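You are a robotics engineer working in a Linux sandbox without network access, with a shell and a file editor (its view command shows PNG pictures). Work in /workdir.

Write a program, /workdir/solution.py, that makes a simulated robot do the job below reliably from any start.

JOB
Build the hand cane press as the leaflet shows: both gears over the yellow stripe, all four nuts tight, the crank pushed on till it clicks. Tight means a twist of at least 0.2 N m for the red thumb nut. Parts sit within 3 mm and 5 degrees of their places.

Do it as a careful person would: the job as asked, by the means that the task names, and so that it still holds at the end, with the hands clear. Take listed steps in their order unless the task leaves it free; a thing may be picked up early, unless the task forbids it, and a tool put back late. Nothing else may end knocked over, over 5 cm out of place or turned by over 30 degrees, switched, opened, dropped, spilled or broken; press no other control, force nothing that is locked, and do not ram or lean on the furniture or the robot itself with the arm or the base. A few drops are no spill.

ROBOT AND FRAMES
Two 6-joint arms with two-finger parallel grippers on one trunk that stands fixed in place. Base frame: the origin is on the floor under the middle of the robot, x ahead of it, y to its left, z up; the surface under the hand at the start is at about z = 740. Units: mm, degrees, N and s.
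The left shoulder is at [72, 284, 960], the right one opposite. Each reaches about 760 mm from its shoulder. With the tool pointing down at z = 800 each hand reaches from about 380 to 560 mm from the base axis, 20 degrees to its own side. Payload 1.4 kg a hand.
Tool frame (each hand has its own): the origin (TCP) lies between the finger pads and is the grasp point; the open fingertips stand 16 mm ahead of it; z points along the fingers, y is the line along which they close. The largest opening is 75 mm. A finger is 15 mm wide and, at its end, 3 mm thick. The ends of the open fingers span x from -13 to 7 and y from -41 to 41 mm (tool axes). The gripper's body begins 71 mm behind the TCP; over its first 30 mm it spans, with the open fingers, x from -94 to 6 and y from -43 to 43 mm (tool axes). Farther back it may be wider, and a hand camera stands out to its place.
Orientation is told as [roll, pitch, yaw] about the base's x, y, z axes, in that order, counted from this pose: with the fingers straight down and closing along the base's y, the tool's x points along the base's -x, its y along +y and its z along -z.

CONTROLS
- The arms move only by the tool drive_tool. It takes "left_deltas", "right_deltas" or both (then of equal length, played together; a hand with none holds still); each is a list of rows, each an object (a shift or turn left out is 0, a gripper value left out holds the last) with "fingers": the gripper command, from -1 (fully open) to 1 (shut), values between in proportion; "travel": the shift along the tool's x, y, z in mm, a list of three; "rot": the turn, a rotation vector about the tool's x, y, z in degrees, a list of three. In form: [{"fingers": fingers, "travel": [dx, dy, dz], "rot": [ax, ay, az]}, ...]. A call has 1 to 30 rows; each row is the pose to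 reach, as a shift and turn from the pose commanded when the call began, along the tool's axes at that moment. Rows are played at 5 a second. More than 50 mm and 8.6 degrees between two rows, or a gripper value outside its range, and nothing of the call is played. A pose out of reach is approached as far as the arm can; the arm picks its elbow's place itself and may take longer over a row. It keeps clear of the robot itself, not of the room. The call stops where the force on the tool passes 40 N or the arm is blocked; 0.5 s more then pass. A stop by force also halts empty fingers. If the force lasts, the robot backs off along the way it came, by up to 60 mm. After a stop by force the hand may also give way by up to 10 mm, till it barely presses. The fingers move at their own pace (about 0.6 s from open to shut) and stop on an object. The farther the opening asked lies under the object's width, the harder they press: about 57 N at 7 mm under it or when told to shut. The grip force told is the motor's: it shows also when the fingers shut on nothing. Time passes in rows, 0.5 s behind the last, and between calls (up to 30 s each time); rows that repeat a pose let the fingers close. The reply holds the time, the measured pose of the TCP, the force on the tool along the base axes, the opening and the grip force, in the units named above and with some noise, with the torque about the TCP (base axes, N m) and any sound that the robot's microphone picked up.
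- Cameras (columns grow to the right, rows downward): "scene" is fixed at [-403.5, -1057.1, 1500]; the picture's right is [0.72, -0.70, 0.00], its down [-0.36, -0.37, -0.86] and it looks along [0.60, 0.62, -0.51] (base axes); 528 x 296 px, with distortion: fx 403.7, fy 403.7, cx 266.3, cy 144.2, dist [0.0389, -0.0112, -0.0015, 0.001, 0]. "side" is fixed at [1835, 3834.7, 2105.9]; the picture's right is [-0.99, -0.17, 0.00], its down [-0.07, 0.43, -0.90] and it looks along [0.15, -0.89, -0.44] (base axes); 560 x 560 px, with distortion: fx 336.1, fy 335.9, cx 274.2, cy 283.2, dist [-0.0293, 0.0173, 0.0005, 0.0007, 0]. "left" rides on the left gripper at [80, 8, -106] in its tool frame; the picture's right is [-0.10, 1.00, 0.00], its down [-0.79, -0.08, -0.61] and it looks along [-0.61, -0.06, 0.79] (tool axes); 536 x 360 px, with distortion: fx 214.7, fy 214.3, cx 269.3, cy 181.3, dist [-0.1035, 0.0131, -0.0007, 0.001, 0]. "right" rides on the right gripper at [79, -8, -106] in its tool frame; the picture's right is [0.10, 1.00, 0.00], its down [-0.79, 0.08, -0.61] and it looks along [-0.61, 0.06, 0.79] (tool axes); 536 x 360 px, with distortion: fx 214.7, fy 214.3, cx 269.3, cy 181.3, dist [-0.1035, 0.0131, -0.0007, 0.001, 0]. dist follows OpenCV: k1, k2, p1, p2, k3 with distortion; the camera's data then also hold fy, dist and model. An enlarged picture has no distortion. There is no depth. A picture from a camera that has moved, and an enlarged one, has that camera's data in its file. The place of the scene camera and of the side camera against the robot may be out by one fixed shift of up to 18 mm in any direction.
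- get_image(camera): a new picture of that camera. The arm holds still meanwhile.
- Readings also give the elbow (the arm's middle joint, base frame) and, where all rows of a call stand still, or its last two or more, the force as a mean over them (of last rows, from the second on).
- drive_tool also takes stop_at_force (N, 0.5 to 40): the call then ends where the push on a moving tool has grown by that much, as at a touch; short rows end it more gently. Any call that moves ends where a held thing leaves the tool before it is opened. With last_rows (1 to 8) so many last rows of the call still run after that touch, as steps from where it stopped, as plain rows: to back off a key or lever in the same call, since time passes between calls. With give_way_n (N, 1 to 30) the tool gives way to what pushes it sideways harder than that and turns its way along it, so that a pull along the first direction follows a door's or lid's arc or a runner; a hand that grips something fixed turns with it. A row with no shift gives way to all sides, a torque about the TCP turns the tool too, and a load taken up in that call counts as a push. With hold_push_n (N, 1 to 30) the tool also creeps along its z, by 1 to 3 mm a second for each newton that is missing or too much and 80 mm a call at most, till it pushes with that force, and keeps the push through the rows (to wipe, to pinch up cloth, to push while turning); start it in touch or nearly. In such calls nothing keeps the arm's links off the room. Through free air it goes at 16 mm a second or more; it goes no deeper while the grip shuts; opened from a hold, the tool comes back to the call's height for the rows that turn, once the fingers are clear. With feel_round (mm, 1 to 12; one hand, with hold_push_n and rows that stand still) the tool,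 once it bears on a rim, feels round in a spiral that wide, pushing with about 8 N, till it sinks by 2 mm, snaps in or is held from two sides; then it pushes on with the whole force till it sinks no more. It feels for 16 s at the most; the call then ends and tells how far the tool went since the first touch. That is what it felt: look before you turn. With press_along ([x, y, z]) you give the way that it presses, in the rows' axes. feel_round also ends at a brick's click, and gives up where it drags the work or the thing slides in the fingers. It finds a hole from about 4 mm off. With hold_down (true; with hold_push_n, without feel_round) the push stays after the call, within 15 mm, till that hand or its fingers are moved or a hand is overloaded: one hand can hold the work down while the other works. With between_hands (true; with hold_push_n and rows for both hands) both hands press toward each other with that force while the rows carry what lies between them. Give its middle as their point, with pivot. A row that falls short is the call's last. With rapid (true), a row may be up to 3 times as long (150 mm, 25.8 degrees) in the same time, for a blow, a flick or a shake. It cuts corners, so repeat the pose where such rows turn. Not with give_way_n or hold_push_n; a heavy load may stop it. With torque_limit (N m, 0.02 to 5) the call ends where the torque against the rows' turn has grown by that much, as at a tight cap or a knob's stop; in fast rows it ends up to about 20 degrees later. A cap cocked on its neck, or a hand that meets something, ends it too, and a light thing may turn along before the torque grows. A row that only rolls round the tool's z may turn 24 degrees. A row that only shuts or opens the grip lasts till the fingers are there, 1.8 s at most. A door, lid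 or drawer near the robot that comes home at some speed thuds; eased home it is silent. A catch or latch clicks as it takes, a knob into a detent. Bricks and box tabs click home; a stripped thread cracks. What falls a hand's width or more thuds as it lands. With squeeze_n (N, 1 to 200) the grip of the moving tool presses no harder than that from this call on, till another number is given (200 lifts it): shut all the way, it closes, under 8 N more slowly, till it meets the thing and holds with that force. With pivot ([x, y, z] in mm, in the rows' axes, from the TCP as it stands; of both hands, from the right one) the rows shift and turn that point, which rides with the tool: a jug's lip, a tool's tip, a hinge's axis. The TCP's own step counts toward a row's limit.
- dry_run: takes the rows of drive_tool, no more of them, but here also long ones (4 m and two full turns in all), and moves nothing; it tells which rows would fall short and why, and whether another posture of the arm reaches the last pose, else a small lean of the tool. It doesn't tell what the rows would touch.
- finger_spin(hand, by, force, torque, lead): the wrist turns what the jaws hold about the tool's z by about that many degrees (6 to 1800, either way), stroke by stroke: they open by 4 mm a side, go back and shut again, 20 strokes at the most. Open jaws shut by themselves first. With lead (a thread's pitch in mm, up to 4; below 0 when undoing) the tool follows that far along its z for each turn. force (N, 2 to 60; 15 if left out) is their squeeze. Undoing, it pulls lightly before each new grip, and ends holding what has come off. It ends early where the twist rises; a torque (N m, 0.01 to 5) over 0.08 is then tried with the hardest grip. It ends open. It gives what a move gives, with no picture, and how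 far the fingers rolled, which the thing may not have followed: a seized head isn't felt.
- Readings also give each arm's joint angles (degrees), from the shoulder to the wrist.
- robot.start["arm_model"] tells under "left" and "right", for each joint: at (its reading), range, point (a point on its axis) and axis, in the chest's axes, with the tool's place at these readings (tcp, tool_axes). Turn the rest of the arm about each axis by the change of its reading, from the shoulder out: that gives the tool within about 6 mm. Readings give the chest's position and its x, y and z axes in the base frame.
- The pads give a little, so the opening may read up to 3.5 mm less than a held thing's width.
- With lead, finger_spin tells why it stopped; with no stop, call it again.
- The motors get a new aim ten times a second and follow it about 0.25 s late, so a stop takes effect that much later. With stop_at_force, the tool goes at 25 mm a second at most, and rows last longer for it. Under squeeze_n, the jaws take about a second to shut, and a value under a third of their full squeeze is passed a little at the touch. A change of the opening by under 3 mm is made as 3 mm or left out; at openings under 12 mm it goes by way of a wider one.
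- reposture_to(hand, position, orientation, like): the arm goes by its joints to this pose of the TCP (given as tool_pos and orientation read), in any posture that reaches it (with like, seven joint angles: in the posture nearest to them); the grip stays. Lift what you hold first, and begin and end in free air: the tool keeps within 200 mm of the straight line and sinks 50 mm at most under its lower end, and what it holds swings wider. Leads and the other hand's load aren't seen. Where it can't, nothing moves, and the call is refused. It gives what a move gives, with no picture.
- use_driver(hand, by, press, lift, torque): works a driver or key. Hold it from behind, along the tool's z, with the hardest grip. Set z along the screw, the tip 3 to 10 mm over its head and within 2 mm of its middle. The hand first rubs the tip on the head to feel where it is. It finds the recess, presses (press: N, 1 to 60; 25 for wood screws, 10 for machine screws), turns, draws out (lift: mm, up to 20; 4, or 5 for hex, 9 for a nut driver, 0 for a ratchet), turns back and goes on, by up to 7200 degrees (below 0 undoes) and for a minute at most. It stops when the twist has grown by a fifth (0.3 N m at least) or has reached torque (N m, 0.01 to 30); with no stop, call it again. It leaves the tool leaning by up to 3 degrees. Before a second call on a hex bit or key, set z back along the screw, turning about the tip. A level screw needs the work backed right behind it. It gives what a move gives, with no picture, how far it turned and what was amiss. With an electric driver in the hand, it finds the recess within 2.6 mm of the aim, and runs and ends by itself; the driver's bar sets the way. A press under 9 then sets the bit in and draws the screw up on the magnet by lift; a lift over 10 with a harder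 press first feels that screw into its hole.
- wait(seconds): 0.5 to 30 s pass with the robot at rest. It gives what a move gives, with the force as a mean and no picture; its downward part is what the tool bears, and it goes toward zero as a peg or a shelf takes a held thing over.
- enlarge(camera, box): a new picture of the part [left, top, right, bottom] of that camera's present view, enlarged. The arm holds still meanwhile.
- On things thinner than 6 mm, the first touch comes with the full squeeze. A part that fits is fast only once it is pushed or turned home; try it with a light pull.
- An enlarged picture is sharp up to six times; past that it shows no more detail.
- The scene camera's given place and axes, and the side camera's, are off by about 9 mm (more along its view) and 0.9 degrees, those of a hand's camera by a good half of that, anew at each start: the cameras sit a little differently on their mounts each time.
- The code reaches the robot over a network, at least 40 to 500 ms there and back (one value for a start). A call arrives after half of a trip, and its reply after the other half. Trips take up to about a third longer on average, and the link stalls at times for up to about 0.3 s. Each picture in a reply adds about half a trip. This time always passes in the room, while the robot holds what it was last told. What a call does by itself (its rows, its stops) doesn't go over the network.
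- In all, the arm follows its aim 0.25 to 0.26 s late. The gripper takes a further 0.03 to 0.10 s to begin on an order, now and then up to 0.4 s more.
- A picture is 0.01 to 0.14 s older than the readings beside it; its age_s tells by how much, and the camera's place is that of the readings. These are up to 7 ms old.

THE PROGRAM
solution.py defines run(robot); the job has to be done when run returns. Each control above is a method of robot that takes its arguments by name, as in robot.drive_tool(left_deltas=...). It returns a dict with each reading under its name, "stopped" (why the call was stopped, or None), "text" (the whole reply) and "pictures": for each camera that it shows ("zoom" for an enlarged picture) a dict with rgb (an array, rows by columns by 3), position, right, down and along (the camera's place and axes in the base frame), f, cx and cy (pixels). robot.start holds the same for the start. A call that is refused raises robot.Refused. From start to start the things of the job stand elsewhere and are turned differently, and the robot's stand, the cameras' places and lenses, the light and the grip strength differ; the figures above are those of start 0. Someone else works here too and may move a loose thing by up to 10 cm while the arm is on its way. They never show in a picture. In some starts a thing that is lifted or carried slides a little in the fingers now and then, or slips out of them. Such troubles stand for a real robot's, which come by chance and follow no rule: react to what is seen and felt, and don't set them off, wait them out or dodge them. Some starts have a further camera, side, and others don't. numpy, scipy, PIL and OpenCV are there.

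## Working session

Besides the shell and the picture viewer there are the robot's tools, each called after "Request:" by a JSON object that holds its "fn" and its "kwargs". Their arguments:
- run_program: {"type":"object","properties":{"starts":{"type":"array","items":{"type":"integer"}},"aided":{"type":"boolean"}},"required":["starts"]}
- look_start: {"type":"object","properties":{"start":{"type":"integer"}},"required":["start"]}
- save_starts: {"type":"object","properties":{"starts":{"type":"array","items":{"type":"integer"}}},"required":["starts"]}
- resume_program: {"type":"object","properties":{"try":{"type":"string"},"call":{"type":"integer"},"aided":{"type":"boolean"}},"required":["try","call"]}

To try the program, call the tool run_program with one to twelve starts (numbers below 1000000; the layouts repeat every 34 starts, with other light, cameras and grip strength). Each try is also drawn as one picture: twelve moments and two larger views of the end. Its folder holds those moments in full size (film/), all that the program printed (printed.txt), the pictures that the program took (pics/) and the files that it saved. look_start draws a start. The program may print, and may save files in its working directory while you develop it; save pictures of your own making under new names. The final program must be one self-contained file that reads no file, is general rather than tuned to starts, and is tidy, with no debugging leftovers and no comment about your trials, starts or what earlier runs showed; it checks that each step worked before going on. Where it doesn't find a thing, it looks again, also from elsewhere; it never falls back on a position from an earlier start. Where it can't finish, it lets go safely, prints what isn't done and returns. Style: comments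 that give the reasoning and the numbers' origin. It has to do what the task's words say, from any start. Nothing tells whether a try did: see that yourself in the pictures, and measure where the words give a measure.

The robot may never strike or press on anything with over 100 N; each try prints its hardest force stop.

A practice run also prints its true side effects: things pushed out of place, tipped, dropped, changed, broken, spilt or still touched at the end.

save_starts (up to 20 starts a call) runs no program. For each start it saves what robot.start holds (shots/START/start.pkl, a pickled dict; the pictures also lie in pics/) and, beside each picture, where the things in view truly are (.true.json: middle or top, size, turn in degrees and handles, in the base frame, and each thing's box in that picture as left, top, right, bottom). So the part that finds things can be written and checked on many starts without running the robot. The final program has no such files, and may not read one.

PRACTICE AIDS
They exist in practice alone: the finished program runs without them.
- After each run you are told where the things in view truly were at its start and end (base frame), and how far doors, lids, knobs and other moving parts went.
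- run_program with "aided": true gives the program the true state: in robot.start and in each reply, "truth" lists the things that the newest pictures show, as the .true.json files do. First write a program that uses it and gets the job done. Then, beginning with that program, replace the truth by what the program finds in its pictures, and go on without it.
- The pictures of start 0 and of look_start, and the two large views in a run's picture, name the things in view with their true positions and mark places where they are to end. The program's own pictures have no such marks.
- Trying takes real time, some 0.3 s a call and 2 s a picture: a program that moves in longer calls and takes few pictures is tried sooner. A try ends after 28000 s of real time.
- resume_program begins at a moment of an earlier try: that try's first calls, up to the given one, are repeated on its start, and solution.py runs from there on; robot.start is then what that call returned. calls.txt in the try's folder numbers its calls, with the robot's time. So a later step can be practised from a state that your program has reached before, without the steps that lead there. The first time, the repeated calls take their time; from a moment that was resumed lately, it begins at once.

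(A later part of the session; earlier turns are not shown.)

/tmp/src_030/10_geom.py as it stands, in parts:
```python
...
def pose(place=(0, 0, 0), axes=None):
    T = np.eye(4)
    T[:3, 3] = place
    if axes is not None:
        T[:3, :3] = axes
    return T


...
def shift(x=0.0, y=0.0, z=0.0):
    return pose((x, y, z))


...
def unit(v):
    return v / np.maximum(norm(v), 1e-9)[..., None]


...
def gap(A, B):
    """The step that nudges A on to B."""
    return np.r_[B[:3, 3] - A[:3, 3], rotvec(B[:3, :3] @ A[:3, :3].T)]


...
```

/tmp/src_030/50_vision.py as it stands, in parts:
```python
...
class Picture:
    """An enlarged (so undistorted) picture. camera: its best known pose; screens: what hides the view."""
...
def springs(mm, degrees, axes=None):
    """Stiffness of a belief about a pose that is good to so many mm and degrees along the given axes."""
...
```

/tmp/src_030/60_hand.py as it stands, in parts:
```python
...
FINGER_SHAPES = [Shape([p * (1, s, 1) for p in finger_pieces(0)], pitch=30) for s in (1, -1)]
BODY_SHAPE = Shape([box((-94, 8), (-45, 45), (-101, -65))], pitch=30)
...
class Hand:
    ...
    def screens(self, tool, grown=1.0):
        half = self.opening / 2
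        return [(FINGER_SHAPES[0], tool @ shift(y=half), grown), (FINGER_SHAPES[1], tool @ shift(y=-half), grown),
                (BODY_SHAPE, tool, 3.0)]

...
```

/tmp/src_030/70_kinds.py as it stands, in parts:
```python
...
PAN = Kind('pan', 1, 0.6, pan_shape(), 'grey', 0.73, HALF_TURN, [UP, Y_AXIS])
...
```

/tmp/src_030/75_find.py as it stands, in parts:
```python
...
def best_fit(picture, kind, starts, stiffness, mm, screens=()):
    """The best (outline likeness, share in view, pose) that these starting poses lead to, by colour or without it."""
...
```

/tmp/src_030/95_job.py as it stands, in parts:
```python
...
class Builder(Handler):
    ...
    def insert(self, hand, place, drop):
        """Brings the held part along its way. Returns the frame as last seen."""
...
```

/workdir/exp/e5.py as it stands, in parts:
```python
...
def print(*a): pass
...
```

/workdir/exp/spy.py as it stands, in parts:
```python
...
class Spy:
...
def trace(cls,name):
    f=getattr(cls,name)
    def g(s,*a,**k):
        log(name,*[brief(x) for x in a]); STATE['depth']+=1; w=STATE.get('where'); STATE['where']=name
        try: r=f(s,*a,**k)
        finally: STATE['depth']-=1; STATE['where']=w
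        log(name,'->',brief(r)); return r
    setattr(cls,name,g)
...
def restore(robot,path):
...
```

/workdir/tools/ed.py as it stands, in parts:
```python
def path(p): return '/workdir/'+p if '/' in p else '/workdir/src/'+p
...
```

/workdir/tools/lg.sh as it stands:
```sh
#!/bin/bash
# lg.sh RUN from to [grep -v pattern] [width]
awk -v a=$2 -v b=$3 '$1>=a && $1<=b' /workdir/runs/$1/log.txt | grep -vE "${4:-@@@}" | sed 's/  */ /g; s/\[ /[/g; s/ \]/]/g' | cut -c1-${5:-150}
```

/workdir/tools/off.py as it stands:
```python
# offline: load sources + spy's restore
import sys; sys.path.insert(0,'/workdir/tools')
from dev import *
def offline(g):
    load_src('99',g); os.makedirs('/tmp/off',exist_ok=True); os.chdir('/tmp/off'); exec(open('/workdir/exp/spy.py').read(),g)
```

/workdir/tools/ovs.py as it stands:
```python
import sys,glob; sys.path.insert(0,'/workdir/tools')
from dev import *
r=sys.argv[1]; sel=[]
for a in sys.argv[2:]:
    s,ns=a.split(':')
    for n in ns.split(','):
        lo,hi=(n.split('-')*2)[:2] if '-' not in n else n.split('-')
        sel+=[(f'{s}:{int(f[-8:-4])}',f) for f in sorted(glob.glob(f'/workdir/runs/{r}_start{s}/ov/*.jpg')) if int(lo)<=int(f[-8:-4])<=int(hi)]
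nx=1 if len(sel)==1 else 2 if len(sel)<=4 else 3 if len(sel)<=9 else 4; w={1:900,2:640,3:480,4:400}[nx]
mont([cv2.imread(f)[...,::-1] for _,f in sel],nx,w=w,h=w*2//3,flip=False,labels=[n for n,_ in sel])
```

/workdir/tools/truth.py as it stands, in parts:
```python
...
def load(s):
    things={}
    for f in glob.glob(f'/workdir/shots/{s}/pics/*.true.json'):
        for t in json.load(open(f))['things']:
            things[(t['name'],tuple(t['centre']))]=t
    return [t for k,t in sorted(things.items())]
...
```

View /workdir/view/a.png

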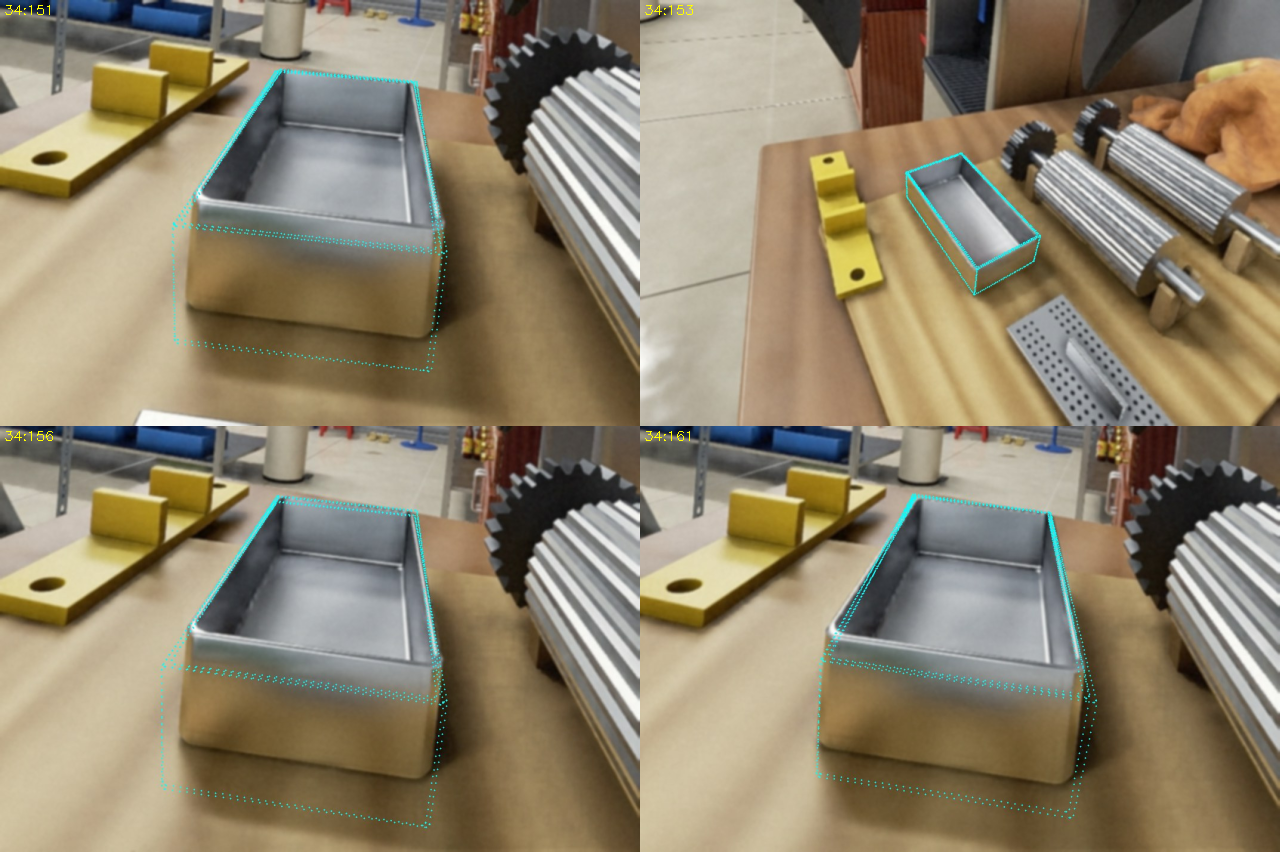

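```bash
cd /workdir && cat > /tmp/t6.py <<'E'
import sys; sys.path.insert(0,'/workdir/tools')
from off import *
offline(globals())
import types
def pk(f):
    s=pickle.load(open(f,'rb')); d=dict(s['pic']); d['rgb']=cv2.imdecode(d['rgb'],1)
    half=s['opening']/2; tool=s['tool']
    s['picture']=Picture(d,s['camera'],[(FINGER_SHAPES[0], tool @ shift(y=half), 1), (FINGER_SHAPES[1], tool @ shift(y=-half), 1),(BODY_SHAPE, tool, 3.0)],s['gains'])
    return s
job=restore(Spy(types.SimpleNamespace(start=None)),'/workdir/runs/030_start34/ck/near.pkl'); w=job.world
pan=[p for p in w.parts if p.kind is PAN][0]
for n in (151,156,161,166,171,176,181):
    pic=pk(f'/workdir/runs/030_start34/ov/{n:04d}.pkl')['picture']
    ahead=unit((pan.middle-pic.eye)*(1,1,0))
    out=[]
    for d in (-12,-6,0,6,12,18):
        sc,sh,T=best_fit(pic,PAN,[pose(d*ahead)@pan.pose],springs((10,10,3),6),4,w.screens(pan))
        out.append(f'{d}:{sc:.2f} {gap(pan.pose,T)[:3].round().astype(int).tolist()}'.replace(', ',','))
    print(n,*out)
E
python3 /tmp/t6.py; grep -n -B12 -A6 'passed its limit' runs/030_start60/log.txt | sed 's/  */ /g' | cut -c1-190
```

```text
151 -12:0.81 [-3,-2,-5] -6:0.81 [-3,-1,-5] 0:0.53 [2,5,-5] 6:0.50 [6,12,-5] 12:0.49 [9,15,-4] 18:0.47 [14,23,-4]
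156 -12:0.80 [-2,-4,-5] -6:0.61 [0,-1,-5] 0:0.51 [3,3,-5] 6:0.42 [0,2,2] 12:0.38 [6,10,1] 18:0.41 [9,15,1]
161 -12:0.80 [-2,-4,-6] -6:0.61 [1,0,-6] 0:0.50 [4,4,-4] 6:0.40 [1,3,1] 12:0.38 [6,11,0] 18:0.41 [8,14,1]
166 -12:0.80 [-2,-4,-6] -6:0.61 [1,1,-7] 0:0.55 [1,1,-4] 6:0.44 [7,7,-2] 12:0.41 [5,10,1] 18:0.39 [7,14,1]
171 -12:0.80 [-2,-4,-6] -6:0.61 [1,1,-6] 0:0.54 [3,3,-6] 6:0.36 [1,5,0] 12:0.41 [4,8,0] 18:0.38 [8,15,2]
176 -12:0.79 [-2,-5,-5] -6:0.64 [1,0,-6] 0:0.56 [3,2,-6] 6:0.42 [4,4,-2] 12:0.41 [4,8,1] 18:0.40 [8,14,2]
181 -12:0.80 [-1,-4,-5] -6:0.60 [1,-1,-5] 0:0.55 [1,-1,-3] 6:0.40 [1,2,1] 12:0.41 [5,9,0] 18:0.41 [10,18,0]
1033- 456 sight -> T[433.3 15.2 742. ]
1034- 457 best black block 0.84 0.60 [-0.5 -0.1 0.9 0.2 0.3 0.6]
1035- 457 check_place -> None
1036- 457 fit_one -> None
1037- 457 TRUTH [426.0, 28.0] -87.00 short[-9,0,73]y89t90 long-[5,0,126]y89t90 juice[0,0,28]y0t0 pulp[-1,-1,29]y0t0 brass[-64,1,59]y0t0 white[-64,1,100]y-1t0 black[65,0,140]y0t0 brass[64,0,5
1038- 457 CHECKPOINT s6_1 call 457 t 693.60 cpu 58.10 rss 427 03:58:37
1039- 457 empty_hands
1040- 457 empty_hands -> None
1041- 457 fit_one (bridge>[ 64. 0. 160.5],bridge>[-64. 0. 160.5])
1042- 457 put_in (bridge>[ 64. 0. 160.5],bridge>[-64. 0. 160.5])
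1043- 457 fetch (bridge>[ 64. 0. 160.5],bridge>[-64. 0. 160.5])
1044- 457 take bridge@[ 535.4 -303.7 754.9] -1 .
1045: 458 !! drive_tool stopped in row 8 (right hand): the force on the tool passed its limit at 40 N (the readings are from after the stop); the commanded pose is now the measured one stopp
1046- 460 right arch [ 1.7 47.9 70.5 55.2 18.9 71.9] miss [-103. 362.5 85.8 5.9 -13.1 161.6] dq [38.29, 1.96, -21.29, 8.05, -43.26, -118.59]
1047- 462 right arch [ 1.7 47.9 70.5 55.2 18.9 71.9] miss [-1. 2.4 -2.5 0.3 0.3 0.5] dq [0.18, 0.24, 0.13, -0.12, -0.33, -0.26]
1048- 462 inspect right bridge@[ 535.4 -303.7 754.9]
1049- 463 best crank 0.82 0.60 [-3.2 4.2 4.6 -2.7 0.2 -1.3]
1050- 464 best bridge 0.88 1.00 [-1.2 -0.4 -0.4 -0.8 -0.3 -0.5]
1051- 464 inspect -> True
```

```bash
cd /workdir && tools/lg.sh 030_start58 957 1270 "fit \[|arch|sight|check_hold|nut_height (left|right)|view_frame|play .*True" 150 | awk 'NR<=150' | grep -E -v 'glide|relax' | cut -c1-150 | head -130
```

```text
 957 screw_down -> None
 957 fit_one -> None
 957 TRUTH [448.0, 91.0] -88.00 short[-9,-1,72]y-90t90 long-[5,-1,126]y89t90 juice[0,-2,28]y0t0 pulp[0,-1,29]y0t0 brass[-64,-1,59]y0t0 white[64,-1,100
 957 CHECKPOINT s8_1 call 957 t 1403.50 cpu 60.48 rss 539 04:20:48
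 957 empty_hands
 957 empty_hands -> None
 957 fit_one (nut>[64. 30. 175.],nut>[-64. 30. 175.],nut>[64. -30. 175.],nut>[-64. -30. 175.])
 957 put_in (nut>[64. 30. 175.],nut>[-64. -30. 175.])
 957 fetch (nut>[64. 30. 175.],nut>[-64. -30. 175.])
 957 take nut@[414.4 -257.3 756.1] -1 .
 959 inspect right nut@[414.4 -257.3 756.1]
 960 best nut 0.89 1.00 [0.6 0.4 -0.8 1.6 -0.2 -0.]
 960 inspect -> True
 962 right settle [414.3 -261. 765.2] miss [-1.6 0.1 -1.8 -0.1 0.2 0.] F [-4.4 1.2 2.6] open 35.60
 963 right grip 0 -> 24.20 53.9 moved [-0.4 -0.4 -0.4 0. 0.1 -0.]
 965 best nut 0.88 0.73 [-0.3 -1.8 0.3 -0.5 -0. -0.2]
 965 take -> (60,7)
 965 fetch -> (right,nut>[64. 30. 175.],0.00)
 965 insert right nut>[64. 30. 175.] 0.00
 968 best nut 0.89 0.73 [-0.1 -0. 0.1 0. -0. -0.]
 969 line_up right nut>[64. 30. 175.] T[64. 30. 193.5] T[432.8 96.7 738.6]
 971 best nut 0.89 0.73 [0. 0. -0. -0. 0. -0.]
 972 right settle [463.2 34.4 940.5] miss [-0.4 -0. -0.8 -0.1 0.1 0.] F [2.5 2. 0.7] open 24.20
 972 line_up -> T[433.1 96.9 739.4]
 972 HELD line_up [64. 29.6 192.7] [-0.1 -0.1 0.] F [2.5 2. 0.7]
 972 advance right T[465.9 35.3 933.2] T[465.9 35.3 922.2]
 973 caught right [0. -0. -1.]
 974 right rattle [463.5 34.4 930.2] miss [0.3 -0.3 -1.1 -0.1 0.2 -0.] F [-3.7 -2.2 0.8] open 24.20
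 975 right rattle [461.3 41.7 929.1] miss [1.8 -5.8 0.8 -0.2 0. -0.9] F [-0.1 -2.5 -0.4] open 24.20
 976 right rattle [466.3 26.5 929.2] miss [-1.2 6.1 1.1 0.3 -0.5 1.] F [6.8 8. 2.1] open 24.20
 977 right rattle [463.8 34.1 929.1] miss [-0.3 1. 1. 0.1 -0.2 0.2] F [-0.9 -0.8 -3.3] open 24.20
 977 caught -> True
 977 advance -> True
 977 insert -> T[433.1 96.9 739.4]
 977 HELD insert [63.3 30.3 183.1] [0.3 0.1 0.1] F [-0.9 -0.8 -3.3]
 977 let_go right 3
 979 right grip 32.20 -> 32.10 0.1 moved [0.3 -0.4 -0.1 -0. -0. -0.1]
 979 let_go -> None
 980 put_in -> (right,nut>[64. 30. 175.])
 980 screw_down nut>[64. 30. 175.]
 986 best nut 0.86 1.00 [-0. -0.1 -1.1 0.4 0.1 0.1]
 986 nut_height -> 7.35
 989 best nut 0.85 0.95 [0.2 -0.2 0.2 0.2 0.1 0.3]
 989 nut_height -> 7.56
 991 left grip 0 -> 0.00 2.6 moved [-9.6 9.8 -3.1 2.7 2.4 -0.4]
 992 left grip 42 -> 42.20 0.0 moved [3.7 -2.1 -0.4 -0.3 -0.8 0.3]
 993 best nut 0.89 1.00 [0.5 -0.6 -1.1 0.1 0.2 -1.8]
 993 nut_height -> 7.37
 993 MISHAP the fingers missed the nut on its stud
 995 left grip 42 -> 42.20 0.0 moved [-0.3 -0.5 -0.1 -0. 0. -0.1]
 996 empty_hands
 996 empty_hands -> None
1005 draw_near . 45
1005 draw_near -> None
1005 fit_one (nut>[64. 30. 175.],nut>[-64. 30. 175.],nut>[64. -30. 175.],nut>[-64. -30. 175.])
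1005 screw_down nut>[64. 30. 175.]
1011 best nut 0.87 1.00 [0. -0.3 -1.1 0.4 0.2 -1.7]
1011 nut_height -> 7.35
1014 best nut 0.87 0.94 [0.1 -0.2 0.1 0.2 0.2 -1.7]
1014 nut_height -> 7.49
1016 left grip 0 -> 0.00 0.5 moved [-8.3 9.7 -0.7 2.8 1.9 -0.4]
1017 left grip 42 -> 42.20 0.0 moved [0.9 -0.9 -0.2 -0.2 -0.2 0.]
1018 best nut 0.88 1.00 [0.9 -0. -1.4 0.1 -0. -1.5]
1018 nut_height -> 7.12
1018 MISHAP the fingers missed the nut on its stud
1020 left grip 42 -> 42.20 0.1 moved [-0. -0. -0.1 -0.1 0.1 0.]
1021 empty_hands
1021 empty_hands -> None
1030 draw_near . 45
1030 draw_near -> None
1030 fit_one (nut>[64. 30. 175.],nut>[-64. 30. 175.],nut>[64. -30. 175.],nut>[-64. -30. 175.])
1030 screw_down nut>[64. 30. 175.]
1036 best nut 0.88 1.00 [-0.1 -0.4 -1. 0.4 0.1 -0.7]
1036 nut_height -> 7.55
1039 best nut 0.87 0.94 [-0.1 -0.3 0.1 0.3 0.3 1.2]
1039 nut_height -> 7.60
1041 left grip 0 -> 0.00 0.4 moved [-8.8 9.4 -0.7 2.8 2. -0.3]
1042 left grip 42 -> 41.80 0.0 moved [9.4 -9.2 0.9 -2.4 -2.3 0.1]
1043 best nut 0.85 0.96 [-0.4 0.7 -1.9 0.2 0.4 -1.]
1043 nut_height -> 6.63
1043 MISHAP the fingers missed the nut on its stud
1045 left grip 42 -> 41.80 0.1 moved [0. -0. 0.1 -0. -0. -0.]
1046 empty_hands
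1046 empty_hands -> None
1055 draw_near . 45
1055 draw_near -> None
1055 fit_one (nut>[64. 30. 175.],nut>[-64. 30. 175.],nut>[64. -30. 175.],nut>[-64. -30. 175.])
1055 screw_down nut>[64. 30. 175.]
1061 best nut 0.88 1.00 [-2.5 0.6 -4.1 1. 0.4 -1.7]
1061 nut_height -> 4.40
1064 best nut 0.86 0.94 [0.2 -0.7 3. 0.4 0.2 -1.4]
1064 nut_height -> 7.36
1066 left grip 0 -> 0.00 12.6 moved [-10.6 11.7 -1.5 3. 2.2 -0.3]
1067 left grip 42 -> 42.50 0.1 moved [1.4 -1.7 -3. -0.3 -0.3 0.1]
1068 best nut 0.88 1.00 [0.3 -1.1 -1.7 0.3 0.1 -1.8]
1068 nut_height -> 6.78
1068 MISHAP the fingers missed the nut on its stud
1070 left grip 42 -> 42.50 0.1 moved [0. -0.1 0. 0. -0. 0.]
1071 empty_hands
1071 empty_hands -> None
1080 draw_near . 45
1080 draw_near -> None
1080 fit_one (nut>[64. 30. 175.],nut>[-64. 30. 175.],nut>[64. -30. 175.],nut>[-64. -30. 175.])
1080 screw_down nut>[64. 30. 175.]
1086 best nut 0.86 1.00 [-2.6 1.9 -5.5 1. 0.9 -2.]
1086 nut_height -> 2.99
1088 MISHAP the frame is not where it was
1090 left grip 42 -> 42.00 0.0 moved [0. -0. 0.2 -0. -0. 0.]
1091 empty_hands
1091 empty_hands -> None
1100 draw_near . 45
1100 draw_near -> None
1100 fit_one (nut>[64. 30. 175.],nut>[-64. 30. 175.],nut>[64. -30. 175.],nut>[-64. -30. 175.])
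1100 screw_down nut>[64. 30. 175.]
1106 best nut 0.86 1.00 [0.1 -0.3 -1. 0.4 0.2 -1.7]
1106 nut_height -> 7.47
1109 best nut 0.87 0.94 [0.2 -0.2 0.1 0. 0. -4.1]
1109 nut_height -> 7.58
1111 left grip 0 -> 0.40 0.2 moved [-8.8 10.7 -1.1 2.9 2.1 -0.1]
1112 left grip 42 -> 41.60 0.1 moved [10.8 -9.8 0.7 -2.6 -2.5 0.1]
1113 best nut 0.86 0.94 [0.5 0.2 -1.3 0.2 0.3 -2.3]
1113 nut_height -> 7.16
1113 MISHAP the fingers missed the nut on its stud
1115 left grip 42 -> 41.60 0.1 moved [0.2 0.3 0.2 0. -0. 0.1]
1116 empty_hands
1116 empty_hands -> None
1125 draw_near . 45
1125 draw_near -> None
1125 fit_one (nut>[64. 30. 175.],nut>[-64. 30. 175.],nut>[64. -30. 175.],nut>[-64. -30. 175.])
1125 screw_down nut>[64. 30. 175.]
```

```bash
cd /workdir && tools/lg.sh 030_start58 980 993 "@@@" 220; tools/lg.sh 030_start58 1125 1145 "sight|nut_height (l|r)" 220;  python3 tools/ovs.py 030 58:983,985,986,988,989,993
```

```text
 980 put_in -> (right,nut>[64. 30. 175.])
 980 screw_down nut>[64. 30. 175.]
 981 play 2 {} True M [-0.05, -0.06, -0.07] F [3.2 0. 2.2] lag [-4.4 1. -1.5 0.6 0.3 0.1]
 981 right arch [-20. -8. 92. 78. 0. 0.] miss [-1. 0.8 1.3 -0.1 0. 0.3] dq [0.19, -0.2, -0.14, 0.3, 0.09, -0.15]
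 982 play 2 {} True M [-0.05, -0.27, 0.11] F [-12. 5.6 -5.8] lag [-7.6 0.6 -4.6 0.6 2.3 -0.5]
 982 left arch [-25.4 49.8 38.9 85.3 34.6 79.7] miss [5.5 -4. 1.5 -0.9 -1.7 -0.3] dq [-0.13, -0.29, 0.34, -1.86, 0.05, 0.22]
 982 sight left T[435.3 98. 740.]
 983 fit ['frame'] 0.74 138 [-0.2 -5. 1.6 -0.3 0.6 -0.5]
 983 sight -> T[435.1 93. 741.6]
 984 play 20 {} True M [-0.21, -0.17, -0.05] F [-0.5 1.3 -2.3] lag [-14.6 11.6 -1.4 3.5 3.3 0.1]
 984 sight left T[435.1 93. 741.6]
 985 fit ['frame'] 0.66 247 [-1.1 4.3 2.4 0.7 -0.3 0.7]
 985 sight -> T[434. 97.3 743.9]
 985 nut_height left nut>[64. 30. 175.] T[434. 97.3 743.9] (8.50,4.50,1)
 986 best nut 0.86 1.00 [-0. -0.1 -1.1 0.4 0.1 0.1]
 986 nut_height -> 7.35
 987 play 5 {} True M [-0.05, 0.09, -0.04] F [0.3 1.8 1.7] lag [-7.3 7.8 -8. 2.4 2.1 -0.1]
 987 left glide [464.9 30.1 936.] miss [9. -7.3 12.3 -2.8 -3.3 0.6] F [0.3 1.8 1.7] open 41.80
 987 sight left T[434. 97.3 743.9] 2.50
 988 fit ['frame'] 0.70 240 [-0.8 1.5 -1.3 0.1 0. 0.1]
 988 sight -> T[433.2 98.8 742.6]
 988 nut_height left nut>[64. 30. 175.] T[433.2 98.8 742.6] (7.35)
 989 best nut 0.85 0.95 [0.2 -0.2 0.2 0.2 0.1 0.3]
 989 nut_height -> 7.56
 990 play 2 {} True M [0.02, 0.13, 0.0] F [5. -5.4 6.3] lag [-10.3 8. -13.3 2.8 3.4 -0.4]
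 991 left grip 0 -> 0.00 2.6 moved [-9.6 9.8 -3.1 2.7 2.4 -0.4]
 992 left grip 42 -> 42.20 0.0 moved [3.7 -2.1 -0.4 -0.3 -0.8 0.3]
 992 nut_height left nut>[64. 30. 175.] T[433.2 98.8 742.6] (8.50,4.50,1)
 993 best nut 0.89 1.00 [0.5 -0.6 -1.1 0.1 0.2 -1.8]
 993 nut_height -> 7.37
 993 MISHAP the fingers missed the nut on its stud
1125 fit ['frame'] 0.77 645 [1.4 5. 5.6 0.2 0.2 -0.1]
1125 fit ['frame'] 0.70 607 [0. -0.5 0.1 0.3 -0.4 -0.1]
1125 view_frame -> True
1125 review_frame -> None
1125 draw_near . 45
1125 draw_near -> None
1125 fit_one (nut>[64. 30. 175.],nut>[-64. 30. 175.],nut>[64. -30. 175.],nut>[-64. -30. 175.])
1125 screw_down nut>[64. 30. 175.]
1126 play 2 {} True M [0.05, 0.02, 0.08] F [1.6 -0.8 2.3] lag [-5.2 0. 1.7 -0.1 0.3 -0.8]
1126 right arch [-20. -8. 92. 78. 0. 0.] miss [-1. -0.4 -1.9 -0. 0.2 -0.2] dq [-0.08, -0.15, 0.55, -0.23, 0.15, 0.11]
1127 play 2 {} True M [-0.03, -0.2, 0.1] F [4.5 -1.8 1.] lag [-12.4 0.9 -6.8 1. 3.4 -0.8]
1127 left arch [-25.5 50.6 37.5 86. 34.6 79.7] miss [10.2 -4.3 3.7 -1.3 -2.8 -0.] dq [0.05, -0.41, 0.17, -2.79, -0.04, 0.07]
1128 fit ['frame'] 0.76 138 [0.2 -5.4 -0.1 -0.3 0.6 -0.7]
1129 play 20 {} True M [-0.15, -0.19, -0.08] F [-8.4 10. -4.1] lag [-12. 8.4 -7.4 3.4 3. 0.2]
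1130 fit ['frame'] 0.61 275 [2.9 1. 5.2 0.2 -1. 0.8]
1131 best nut 0.87 1.00 [-2.3 1.4 -4.5 0.8 0.7 -3.]
1131 nut_height -> 4.07
1132 play 4 {} True M [0.05, 0.19, -0.05] F [9.4 -11.2 6.5] lag [-5.1 4.2 -7.6 1.6 1.3 0.4]
1132 left glide [467.8 26.7 934.9] miss [6.8 -3.8 11.9 -1.9 -2.5 0.1] F [9.4 -11.2 6.5] open 41.60
1133 fit ['frame'] 0.53 258 [-4.9 4.9 -3.7 0.4 0.7 0.3]
1133 fit ['frame'] 0.48 417 [-3. -6. -0.7 2.1 0.3 1.]
1133 fit ['frame'] 0.43 254 [0. 0.6 -2.6 0.1 0.5 0.5]
1133 fit ['frame'] 0.40 179 [1.1 6.8 -6.7 0.2 1.4 -0.8]
1133 fit ['frame'] 0.25 202 [0.7 3.1 -0.7 -0. -0.1 0.3]
1133 fit ['frame'] 0.35 366 [-5. -13.2 14.7 -1.4 -0.6 -2.8]
1133 fit ['frame'] 0.27 213 [-1.1 0.3 -1.4 0.2 0.7 -0.]
1134 best nut 0.87 0.95 [-0.6 -0.8 2.6 0.5 0.2 -3.8]
1134 nut_height -> 6.70
1135 play 2 {} True M [-0.08, -0.06, 0.01] F [-4.5 4.7 -0.1] lag [-4.7 2.4 -9.4 1.1 1.8 -0.]
1136 left grip 0 -> 26.00 14.9 moved [-3.9 2.6 -2.9 0.9 0.9 -0.1]
1137 play 12 {'torque_limit': 0.3, 'rapid': True} True M [0.07, 0.05, 0.12] F [-10.3 4.6 0.3] lag [-4.4 -0.6 -11.9 0.5 2.5 -0.5]
1138 play 2 {} True M [0.15, 0.19, -0.03] F [8.7 -3.3 3.8] lag [3.6 -1.5 4.4 -0.5 -1. -0.2]
1139 left grip 42 -> 41.80 0.1 moved [0.1 0.3 -0.1 -0. -0. 0.]
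1140 fit ['frame'] 0.75 123 [1.7 1.7 -0.2 -0.1 -0.3 0.2]
1141 play 10 {'rapid': True} True M [-0.05, -0.04, -0.06] F [-6.6 8.1 -3.3] lag [0.9 -0.2 -4.2 0.9 -0.1 0.4]
1142 left grip 0 -> 24.60 15.9 moved [1.4 -0.5 -4.9 0.7 0. 0.5]
1143 play 12 {'torque_limit': 0.3, 'rapid': True} True M [0.14, 0.07, 0.13] F [-10.3 4.2 0.1] lag [-2.9 0.3 -3.8 0.1 1.6 -0.4]
1144 play 2 {} True M [0.05, -0.03, 0.02] F [2.4 -1.9 -0.3] lag [2.4 -1.2 4.3 -0.5 -0.9 -0.1]
1145 left grip 42 -> 41.60 0.1 moved [-0.1 -0.3 -1.7 0.1 -0. -0.]
```

View /workdir/view/a.png

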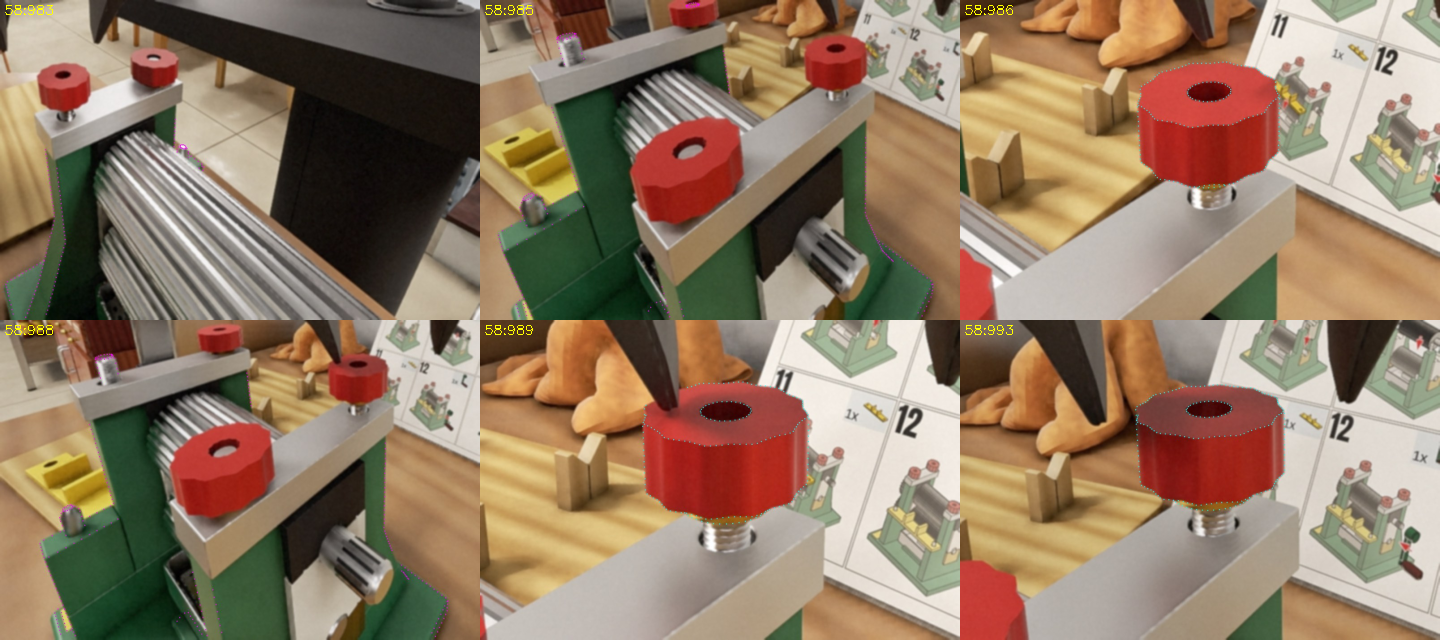

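```bash
cd /workdir && sed -n '/def strokes/,/def resting_places/p' src/85_plan.py; cat src/30_kin.py; python3 - <<'E'
import pickle,numpy as np
np.set_printoptions(precision=1,suppress=True,linewidth=200)
for d,cs in (('58',(982,984,987,990,991,992,1137,1141,1142)),('60',range(452,463))):
    TR=pickle.load(open(f'/workdir/runs/030_start{d}/trace.pkl','rb'))
    for t in TR:
        if t['call'] in cs: print(d,t['call'],t['side'],'read',t['q'],'aim',t['aim'],'true',t['true'],'bias',t['bias'],'pos',t['pos'])
E
```

```text
    def strokes(self, side, place, grip):
        """For every 5 degrees that a grip on a nut is turned clockwise, how much farther the hand can turn from there."""
        tools = self.press @ place.pose @ turn('z', -np.arange(0, 360, 5)) @ grip
        free = (self.hands[side].slack(tools) > 5) & (self.hands[side].slack(shift(z=35) @ tools) > 1)
        if free.any():
            free[free] = self.clearance(side, shift(z=3) @ tools[free], 42, self.solids(place.part)) > 0
        # A step must also be a short one for the wrist, which can't pass from one end of its roll to the other.
        q = joints(side, tools)
        free &= np.roll(free, -1) & (np.abs(np.roll(q, -1, axis=0) - q).max(1) < 20)
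        return 5 * np.cumprod([np.roll(free, -k) for k in range(46)], axis=0).sum(0)

    def resting_places(self, kind, solids):
# ----------------------------------------------------------------------------
# Arm kinematics. Lengths and ranges are those of robot.start['arm_model'].
# Joints: shoulder yaw, shoulder pitch, elbow, wrist pitch, wrist yaw, roll.
# ----------------------------------------------------------------------------
SIDES = {'left': 1, 'right': -1}
SHOULDER_Z = 960.0
UPPER_ARM, FOREARM, FOREARM_BEND = 264.0, np.hypot(245, 60), np.arctan2(60, 245)
WRIST, HAND, TCP_OFF_AXIS = 74.0, 166.3, 44.1
TOOL_AXES = np.array([[0, 0, 1.0], [0, 1, 0], [-1, 0, 0]])
TOOL_DOWN = np.diag([-1.0, 1, -1])
# The elbow is straight at 14 degrees; swung in by over 80 degrees, an arm meets the other one.
LOWEST = np.array([-80.0, -60, 20, -88, -88, -118])
HIGHEST = np.array([80.0, 110, 168, 88, 88, 118])


def shoulder(side):
    return np.array([60.0, 300.0 * side, SHOULDER_Z])


def wrist_point(q):
    """Reach and height of the wrist's pitch joint, from the shoulder's pitch joint."""
    a = np.radians(q[..., 1])
    b = a + np.radians(q[..., 2]) - FOREARM_BEND
    return UPPER_ARM * np.sin(a) + FOREARM * np.sin(b), UPPER_ARM * np.cos(a) + FOREARM * np.cos(b)


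def two_links(reach, height):
    """Shoulder pitch and elbow for a wrist point; out of reach the arm is straight."""
    cosine = (reach ** 2 + height ** 2 - UPPER_ARM ** 2 - FOREARM ** 2) / (2 * UPPER_ARM * FOREARM)
    e = np.arccos(np.clip(cosine, -1, 1))
    a = np.arctan2(reach, height) - np.arctan2(FOREARM * np.sin(e), UPPER_ARM + FOREARM * np.cos(e))
    return np.degrees(a), np.degrees(e + FOREARM_BEND)


def forward(side, q):
    """Tool pose for joint angles; takes stacks too."""
    q = np.asarray(q, float)
    pitch = q[..., 1] + q[..., 2] + q[..., 3] - 90
    reach, height = wrist_point(q)
    reach, height = reach + 20 + WRIST * np.cos(np.radians(pitch)), height - WRIST * np.sin(np.radians(pitch))
    yaw = rot('z', q[..., 0])
    R = yaw @ rot('y', pitch) @ rot('z', -q[..., 4]) @ rot('x', q[..., 5]) @ TOOL_AXES
    T = np.zeros(q.shape[:-1] + (4, 4))
    T[..., :3, :3], T[..., 3, 3] = R, 1
    T[..., :3, 3] = (shoulder(side) + yaw[..., 0] * reach[..., None] + UP * height[..., None]
                     + HAND * R[..., 2] + TCP_OFF_AXIS * R[..., 0])
    return T


def joints(side, T):
    """Joint angles for a tool pose; takes stacks too. See Hand.slack for whether they can be had."""
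    R = T[..., :3, :3]
    w = T[..., :3, 3] - HAND * R[..., 2] - TCP_OFF_AXIS * R[..., 0] - shoulder(side)
    yaw = np.degrees(np.arctan2(w[..., 1], w[..., 0]))
    R = rot('z', -yaw) @ R
    swing = -np.degrees(np.arcsin(np.clip(R[..., 1, 2], -1, 1)))
    pitch = np.arctan2(-R[..., 2, 2], R[..., 0, 2])
    a, e = two_links(norm(w[..., :2]) - 20 - WRIST * np.cos(pitch), w[..., 2] + WRIST * np.sin(pitch))
    pitch = np.degrees(pitch)
    M = rot('z', swing) @ rot('y', -pitch) @ R @ TOOL_AXES.T
    return np.stack([yaw, a, e, pitch - a - e + 90, swing, np.degrees(np.arctan2(M[..., 2, 1], M[..., 1, 1]))], -1)


def sag(q):
    """How far the arm's weight bends the three pitch joints beyond their readings, in degrees.

    Each bends in step with the levers of what hangs on it; the rates come from sightings of a fixed thing.
    """
    elbow, wrist = UPPER_ARM * np.sin(np.radians(q[..., 1])), wrist_point(q)[0]
    pitch = np.radians(q[..., 1] + q[..., 2] + q[..., 3] - 90)
    hand = (WRIST + 56 * np.cos(np.radians(q[..., 4]))) * np.cos(pitch)
    bend = np.zeros_like(q)
    bend[..., 1], bend[..., 2] = (elbow + 2 * wrist + hand) / 1800, (2 * (wrist - elbow) + hand) / 1400
    bend[..., 3] = hand / 280
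    return bend


def levers(side, q, point):
    """How many mm a point (tool axes) moves along x, y and z for each degree of each joint: 6 rows."""
    T = forward(side, q + np.vstack([np.zeros(6), 0.1 * np.eye(6)]))
    places = T[:, :3, :3] @ point + T[:, :3, 3]
    return (places[1:] - places[0]) / 0.1


def raised(q, height):
    """The posture with the wrist at least this high above the shoulder, drawn in if it must be."""
    reach, now = wrist_point(q)
    if height <= now:
        return q
    out = q.copy()
    out[1:3] = two_links(min(reach, np.sqrt(495 ** 2 - height ** 2)), height)
    out[3] = np.clip(q[1:4].sum() - out[1:3].sum(), -80, 80)
    return out


58 982 1 read [-28.1  49.6  37.5  80.4  31.3  81.6] aim [-28.2  50.7  36.5  82.9  31.8  81.9] true [-25.5  49.6  39.3  83.5  34.6  79.9] bias [ 0. -0. -0.  0. -0. -0.] pos [485.3  17.6 968.7]
58 984 1 read [-43.1  55.3  27.3  83.9 -37.5 -80.2] aim [-43.4  56.2  25.6  87.5 -38.  -80.5] true [-40.6  55.2  29.1  87.  -34.1 -81.9] bias [ 0. -0. -0.  0. -0. -0.] pos [484.5  -6.3 973.5]
58 987 1 read [-43.2  49.9  40.2  77.5 -38.3 -81.6] aim [-43.2  50.3  41.2  79.3 -38.8 -81.5] true [-40.7  49.8  42.   80.5 -35.  -83.3] bias [ 0. -0. -0.  0. -0. -0.] pos [479.2   0.5 961.8]
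58 990 1 read [-43.2  49.7  40.8  77.  -38.4 -81.4] aim [-43.2  50.5  41.9  79.2 -38.3 -81. ] true [-40.6  49.6  42.6  80.  -35.1 -83.1] bias [ 0. -0. -0.  0. -0. -0.] pos [479.8   1.1 961.7]
58 991 1 read [-43.2  49.5  41.7  79.5 -38.9 -81. ] aim [-43.2  50.5  41.9  79.2 -38.3 -81. ] true [-40.6  49.4  43.5  82.6 -35.6 -82.6] bias [ 0. -0. -0.  0. -0. -0.] pos [470.8  11.1 957.6]
58 992 1 read [-43.2  50.   41.   79.1 -39.2 -81.3] aim [-43.2  50.5  41.9  79.2 -38.3 -81. ] true [-40.6  49.9  42.8  82.1 -35.8 -82.9] bias [ 0. -0. -0.  0. -0. -0.] pos [474.3   8.9 957.5]
58 1137 1 read [-28.1  47.9  44.3  74.9  31.1  81.2] aim [-28.2  50.8  43.4  76.9  31.   81.7] true [-25.7  48.3  45.6  78.1  34.4  79.7] bias [ 0. -0. -0.  0. -0. -0.] pos [486.7  17.2 952.9]
58 1141 1 read [-42.8  49.1  43.6  77.8 -37.3 -80.4] aim [-43.   50.4  42.3  78.7 -38.1 -81.1] true [-40.3  49.5  44.9  80.9 -33.9 -81.9] bias [ 0. -0. -0.  0. -0. -0.] pos [470.8  10.2 951.2]
58 1142 1 read [-42.9  50.5  42.2  78.6 -37.8 -81. ] aim [-43.   50.4  42.3  78.7 -38.1 -81.1] true [-40.4  50.9  43.5  81.7 -34.5 -82.5] bias [ 0. -0. -0.  0. -0. -0.] pos [472.2   9.6 946.2]
60 452 -1 read [ 40.1  43.4  63.2  49.2 -29.9 -47.2] aim [ 40.4  43.2  62.9  48.  -30.9 -47.1] true [ 39.3  43.2  64.   49.  -28.  -46. ] bias [-0.  -0.2 -0.2  0.1 -0.1 -0.2] pos [424.   78.  913.3]
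60 453 -1 read [ 40.   43.3  63.4  49.1 -29.8 -47.3] aim [ 40.1  43.2  63.1  49.3 -30.  -47.3] true [ 39.2  43.1  64.1  48.9 -27.9 -46. ] bias [-0.  -0.2 -0.2  0.1 -0.1 -0.2] pos [424.8  77.1 913.2]
60 454 -1 read [ 40.   43.3  63.3  49.3 -29.9 -47.3] aim [ 40.1  43.2  63.1  49.3 -30.  -47.3] true [ 39.1  43.1  64.   49.2 -28.  -46. ] bias [-0.  -0.2 -0.2  0.1 -0.1 -0.2] pos [424.4  76.9 913.4]
60 455 -1 read [ 40.6  49.9  48.9  62.7 -27.  -48.4] aim [ 40.   45.9  45.6  65.2 -28.9 -47. ] true [ 39.7  49.8  49.6  62.5 -25.1 -47.2] bias [-0.  -0.2 -0.2  0.1 -0.1 -0.2] pos [425.7  73.7 917.5]
60 460 -1 read [ 40.8  50.   48.5  63.5 -26.3 -48. ] aim [ 40.7  50.   49.   62.5 -26.4 -48. ] true [ 40.   49.9  49.2  63.3 -24.4 -46.7] bias [-0.  -0.1 -0.1  0.1 -0.1 -0.1] pos [424.   72.5 917.5]
60 461 -1 read [ 2.7 45.9 63.9 61.7 16.7 70.3] aim [ 2.5 46.6 64.3 61.3 17.  70.6] true [ 1.9 45.7 64.7 61.4 18.6 71.6] bias [-0. -0. -0.  0. -0. -0.] pos [ 541.8 -285.3  872. ]
60 462 -1 read [ 2.7 48.4 69.9 55.4 16.7 70.4] aim [ 2.5 48.9 70.4 54.9 17.  70.6] true [ 1.9 48.2 70.6 55.1 18.6 71.6] bias [-0. -0. -0.  0. -0. -0.] pos [ 533.7 -285.7  826.9]
```

```bash
cd /workdir && tools/lg.sh 030_start60 436 462 "@@@|TRUTH" 260 | tail -52;  python3 tools/ovs.py 030 60:445-457
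```

```text
 440 best black block 0.87 0.78 [-0. 0.1 -0.1 0.3 0. 0.1]
 440 check_hold -> True
 441 right glide [431.6 66.7 923.7] miss [1.5 -1. -7.6 -0. 0.2 -0.] F [-5.9 -3.5 -3.2] open 39.10
 441 line_up right black block>[-64. 0. 139.5] T[-64. 0. 171.8] T[430.5 17.2 739.3]
 441 sight right T[430.5 17.2 739.3] 2.50
 442 fit ['frame'] 0.71 243 [0.9 -1. 0.7 0.1 -0. 0.3]
 442 sight -> T[431.4 16.3 740.1]
 442 check_hold right T[431.4 16.3 740.1]
 443 best black block 0.85 0.76 [-0. 0. 0. -0. 0. 0.]
 443 best black block 0.85 0.76 [-0. 0. 0. -0. 0. 0.]
 443 check_hold -> True
 444 right glide [432.1 65.4 924.5] miss [-0.7 0.2 -1.6 -0.3 0.2 0.2] F [-0.5 -1.3 -2.8] open 39.10
 445 right settle [432.1 65.4 924.5] miss [0.6 -0. -1. -0.1 0.1 -0.2] F [-0.3 -0.2 -0.2] open 39.10
 445 sight right T[431.4 16.3 740.1] 2.50
 446 fit ['frame'] 0.68 281 [0.3 0.4 -0.6 0.1 -0. -0.2]
 446 sight -> T[431.7 16.6 739.5]
 446 check_hold right T[431.7 16.6 739.5]
 447 best black block 0.88 0.78 [-0. 0.1 -0. 0. 0. -0.1]
 447 best black block 0.88 0.78 [-0. 0.1 -0. 0. 0. -0.]
 447 check_hold -> True
 449 right settle [432.4 65.4 924.1] miss [-0.9 -0. 0.6 -0.2 -0.1 -0.2] F [0. -0.3 -0.9] open 39.10
 449 line_up -> T[431.7 16.6 739.5]
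 449 HELD line_up [-63.9 -0.9 172.3] [0.1 -0.2 -0.2] F [0. -0.3 -0.9]
 449 advance right T[432. 79.3 911.8] T[431.9 79.5 897.9]
 450 right glide [432.3 65.5 917.2] miss [-0.2 -1.1 -0.6 0. 0. 0.2] F [-1.8 -0.7 0.4] open 39.10
 451 right glide [432.3 65.5 910.2] miss [-1.6 0.6 -2.8 0. 0.2 0.] F [3.6 2.8 1.2] open 39.10
 451 advance -> True
 451 insert -> T[431.7 16.6 739.5]
 451 HELD insert [-64.6 -1.6 155.1] [-0.2 0. 0.] F [3.6 2.8 1.2]
 452 right rattle [430.7 66.1 907.4] miss [-0.1 1.5 2.1 0.4 -0.2 0.3] F [-8.4 -7.5 -3.1] open 39.10
 452 let_go right 3
 454 right grip 47.10 -> 41.40 0.2 moved [-0.4 -0.2 0.2 -0. 0.2 0.]
 454 let_go -> None
 455 put_in -> (right,black block>[-64. 0. 139.5])
 455 check_place right black block>[-64. 0. 139.5]
 455 sight right T[433.6 16.4 740.]
 456 fit ['frame'] 0.62 266 [-0.3 -1.3 2. 0.4 0.3 -0.3]
 456 sight -> T[433.3 15.2 742.]
 457 best black block 0.84 0.60 [-0.5 -0.1 0.9 0.2 0.3 0.6]
 457 check_place -> None
 457 fit_one -> None
 457 CHECKPOINT s6_1 call 457 t 693.60 cpu 58.10 rss 427 03:58:37
 457 empty_hands
 457 empty_hands -> None
 457 fit_one (bridge>[64. 0. 160.5],bridge>[-64. 0. 160.5])
 457 put_in (bridge>[64. 0. 160.5],bridge>[-64. 0. 160.5])
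 457 fetch (bridge>[64. 0. 160.5],bridge>[-64. 0. 160.5])
 457 take bridge@[535.4 -303.7 754.9] -1 .
 458 !! drive_tool stopped in row 8 (right hand): the force on the tool passed its limit at 40 N (the readings are from after the stop); the commanded pose is now the measured one stopped in row 8 (right hand): the force on the tool passed its limit at 40 N (t
 460 right arch [1.7 47.9 70.5 55.2 18.9 71.9] miss [-103. 362.5 85.8 5.9 -13.1 161.6] dq [38.29, 1.96, -21.29, 8.05, -43.26, -118.59]
 462 right arch [1.7 47.9 70.5 55.2 18.9 71.9] miss [-1. 2.4 -2.5 0.3 0.3 0.5] dq [0.18, 0.24, 0.13, -0.12, -0.33, -0.26]
 462 inspect right bridge@[535.4 -303.7 754.9]
```

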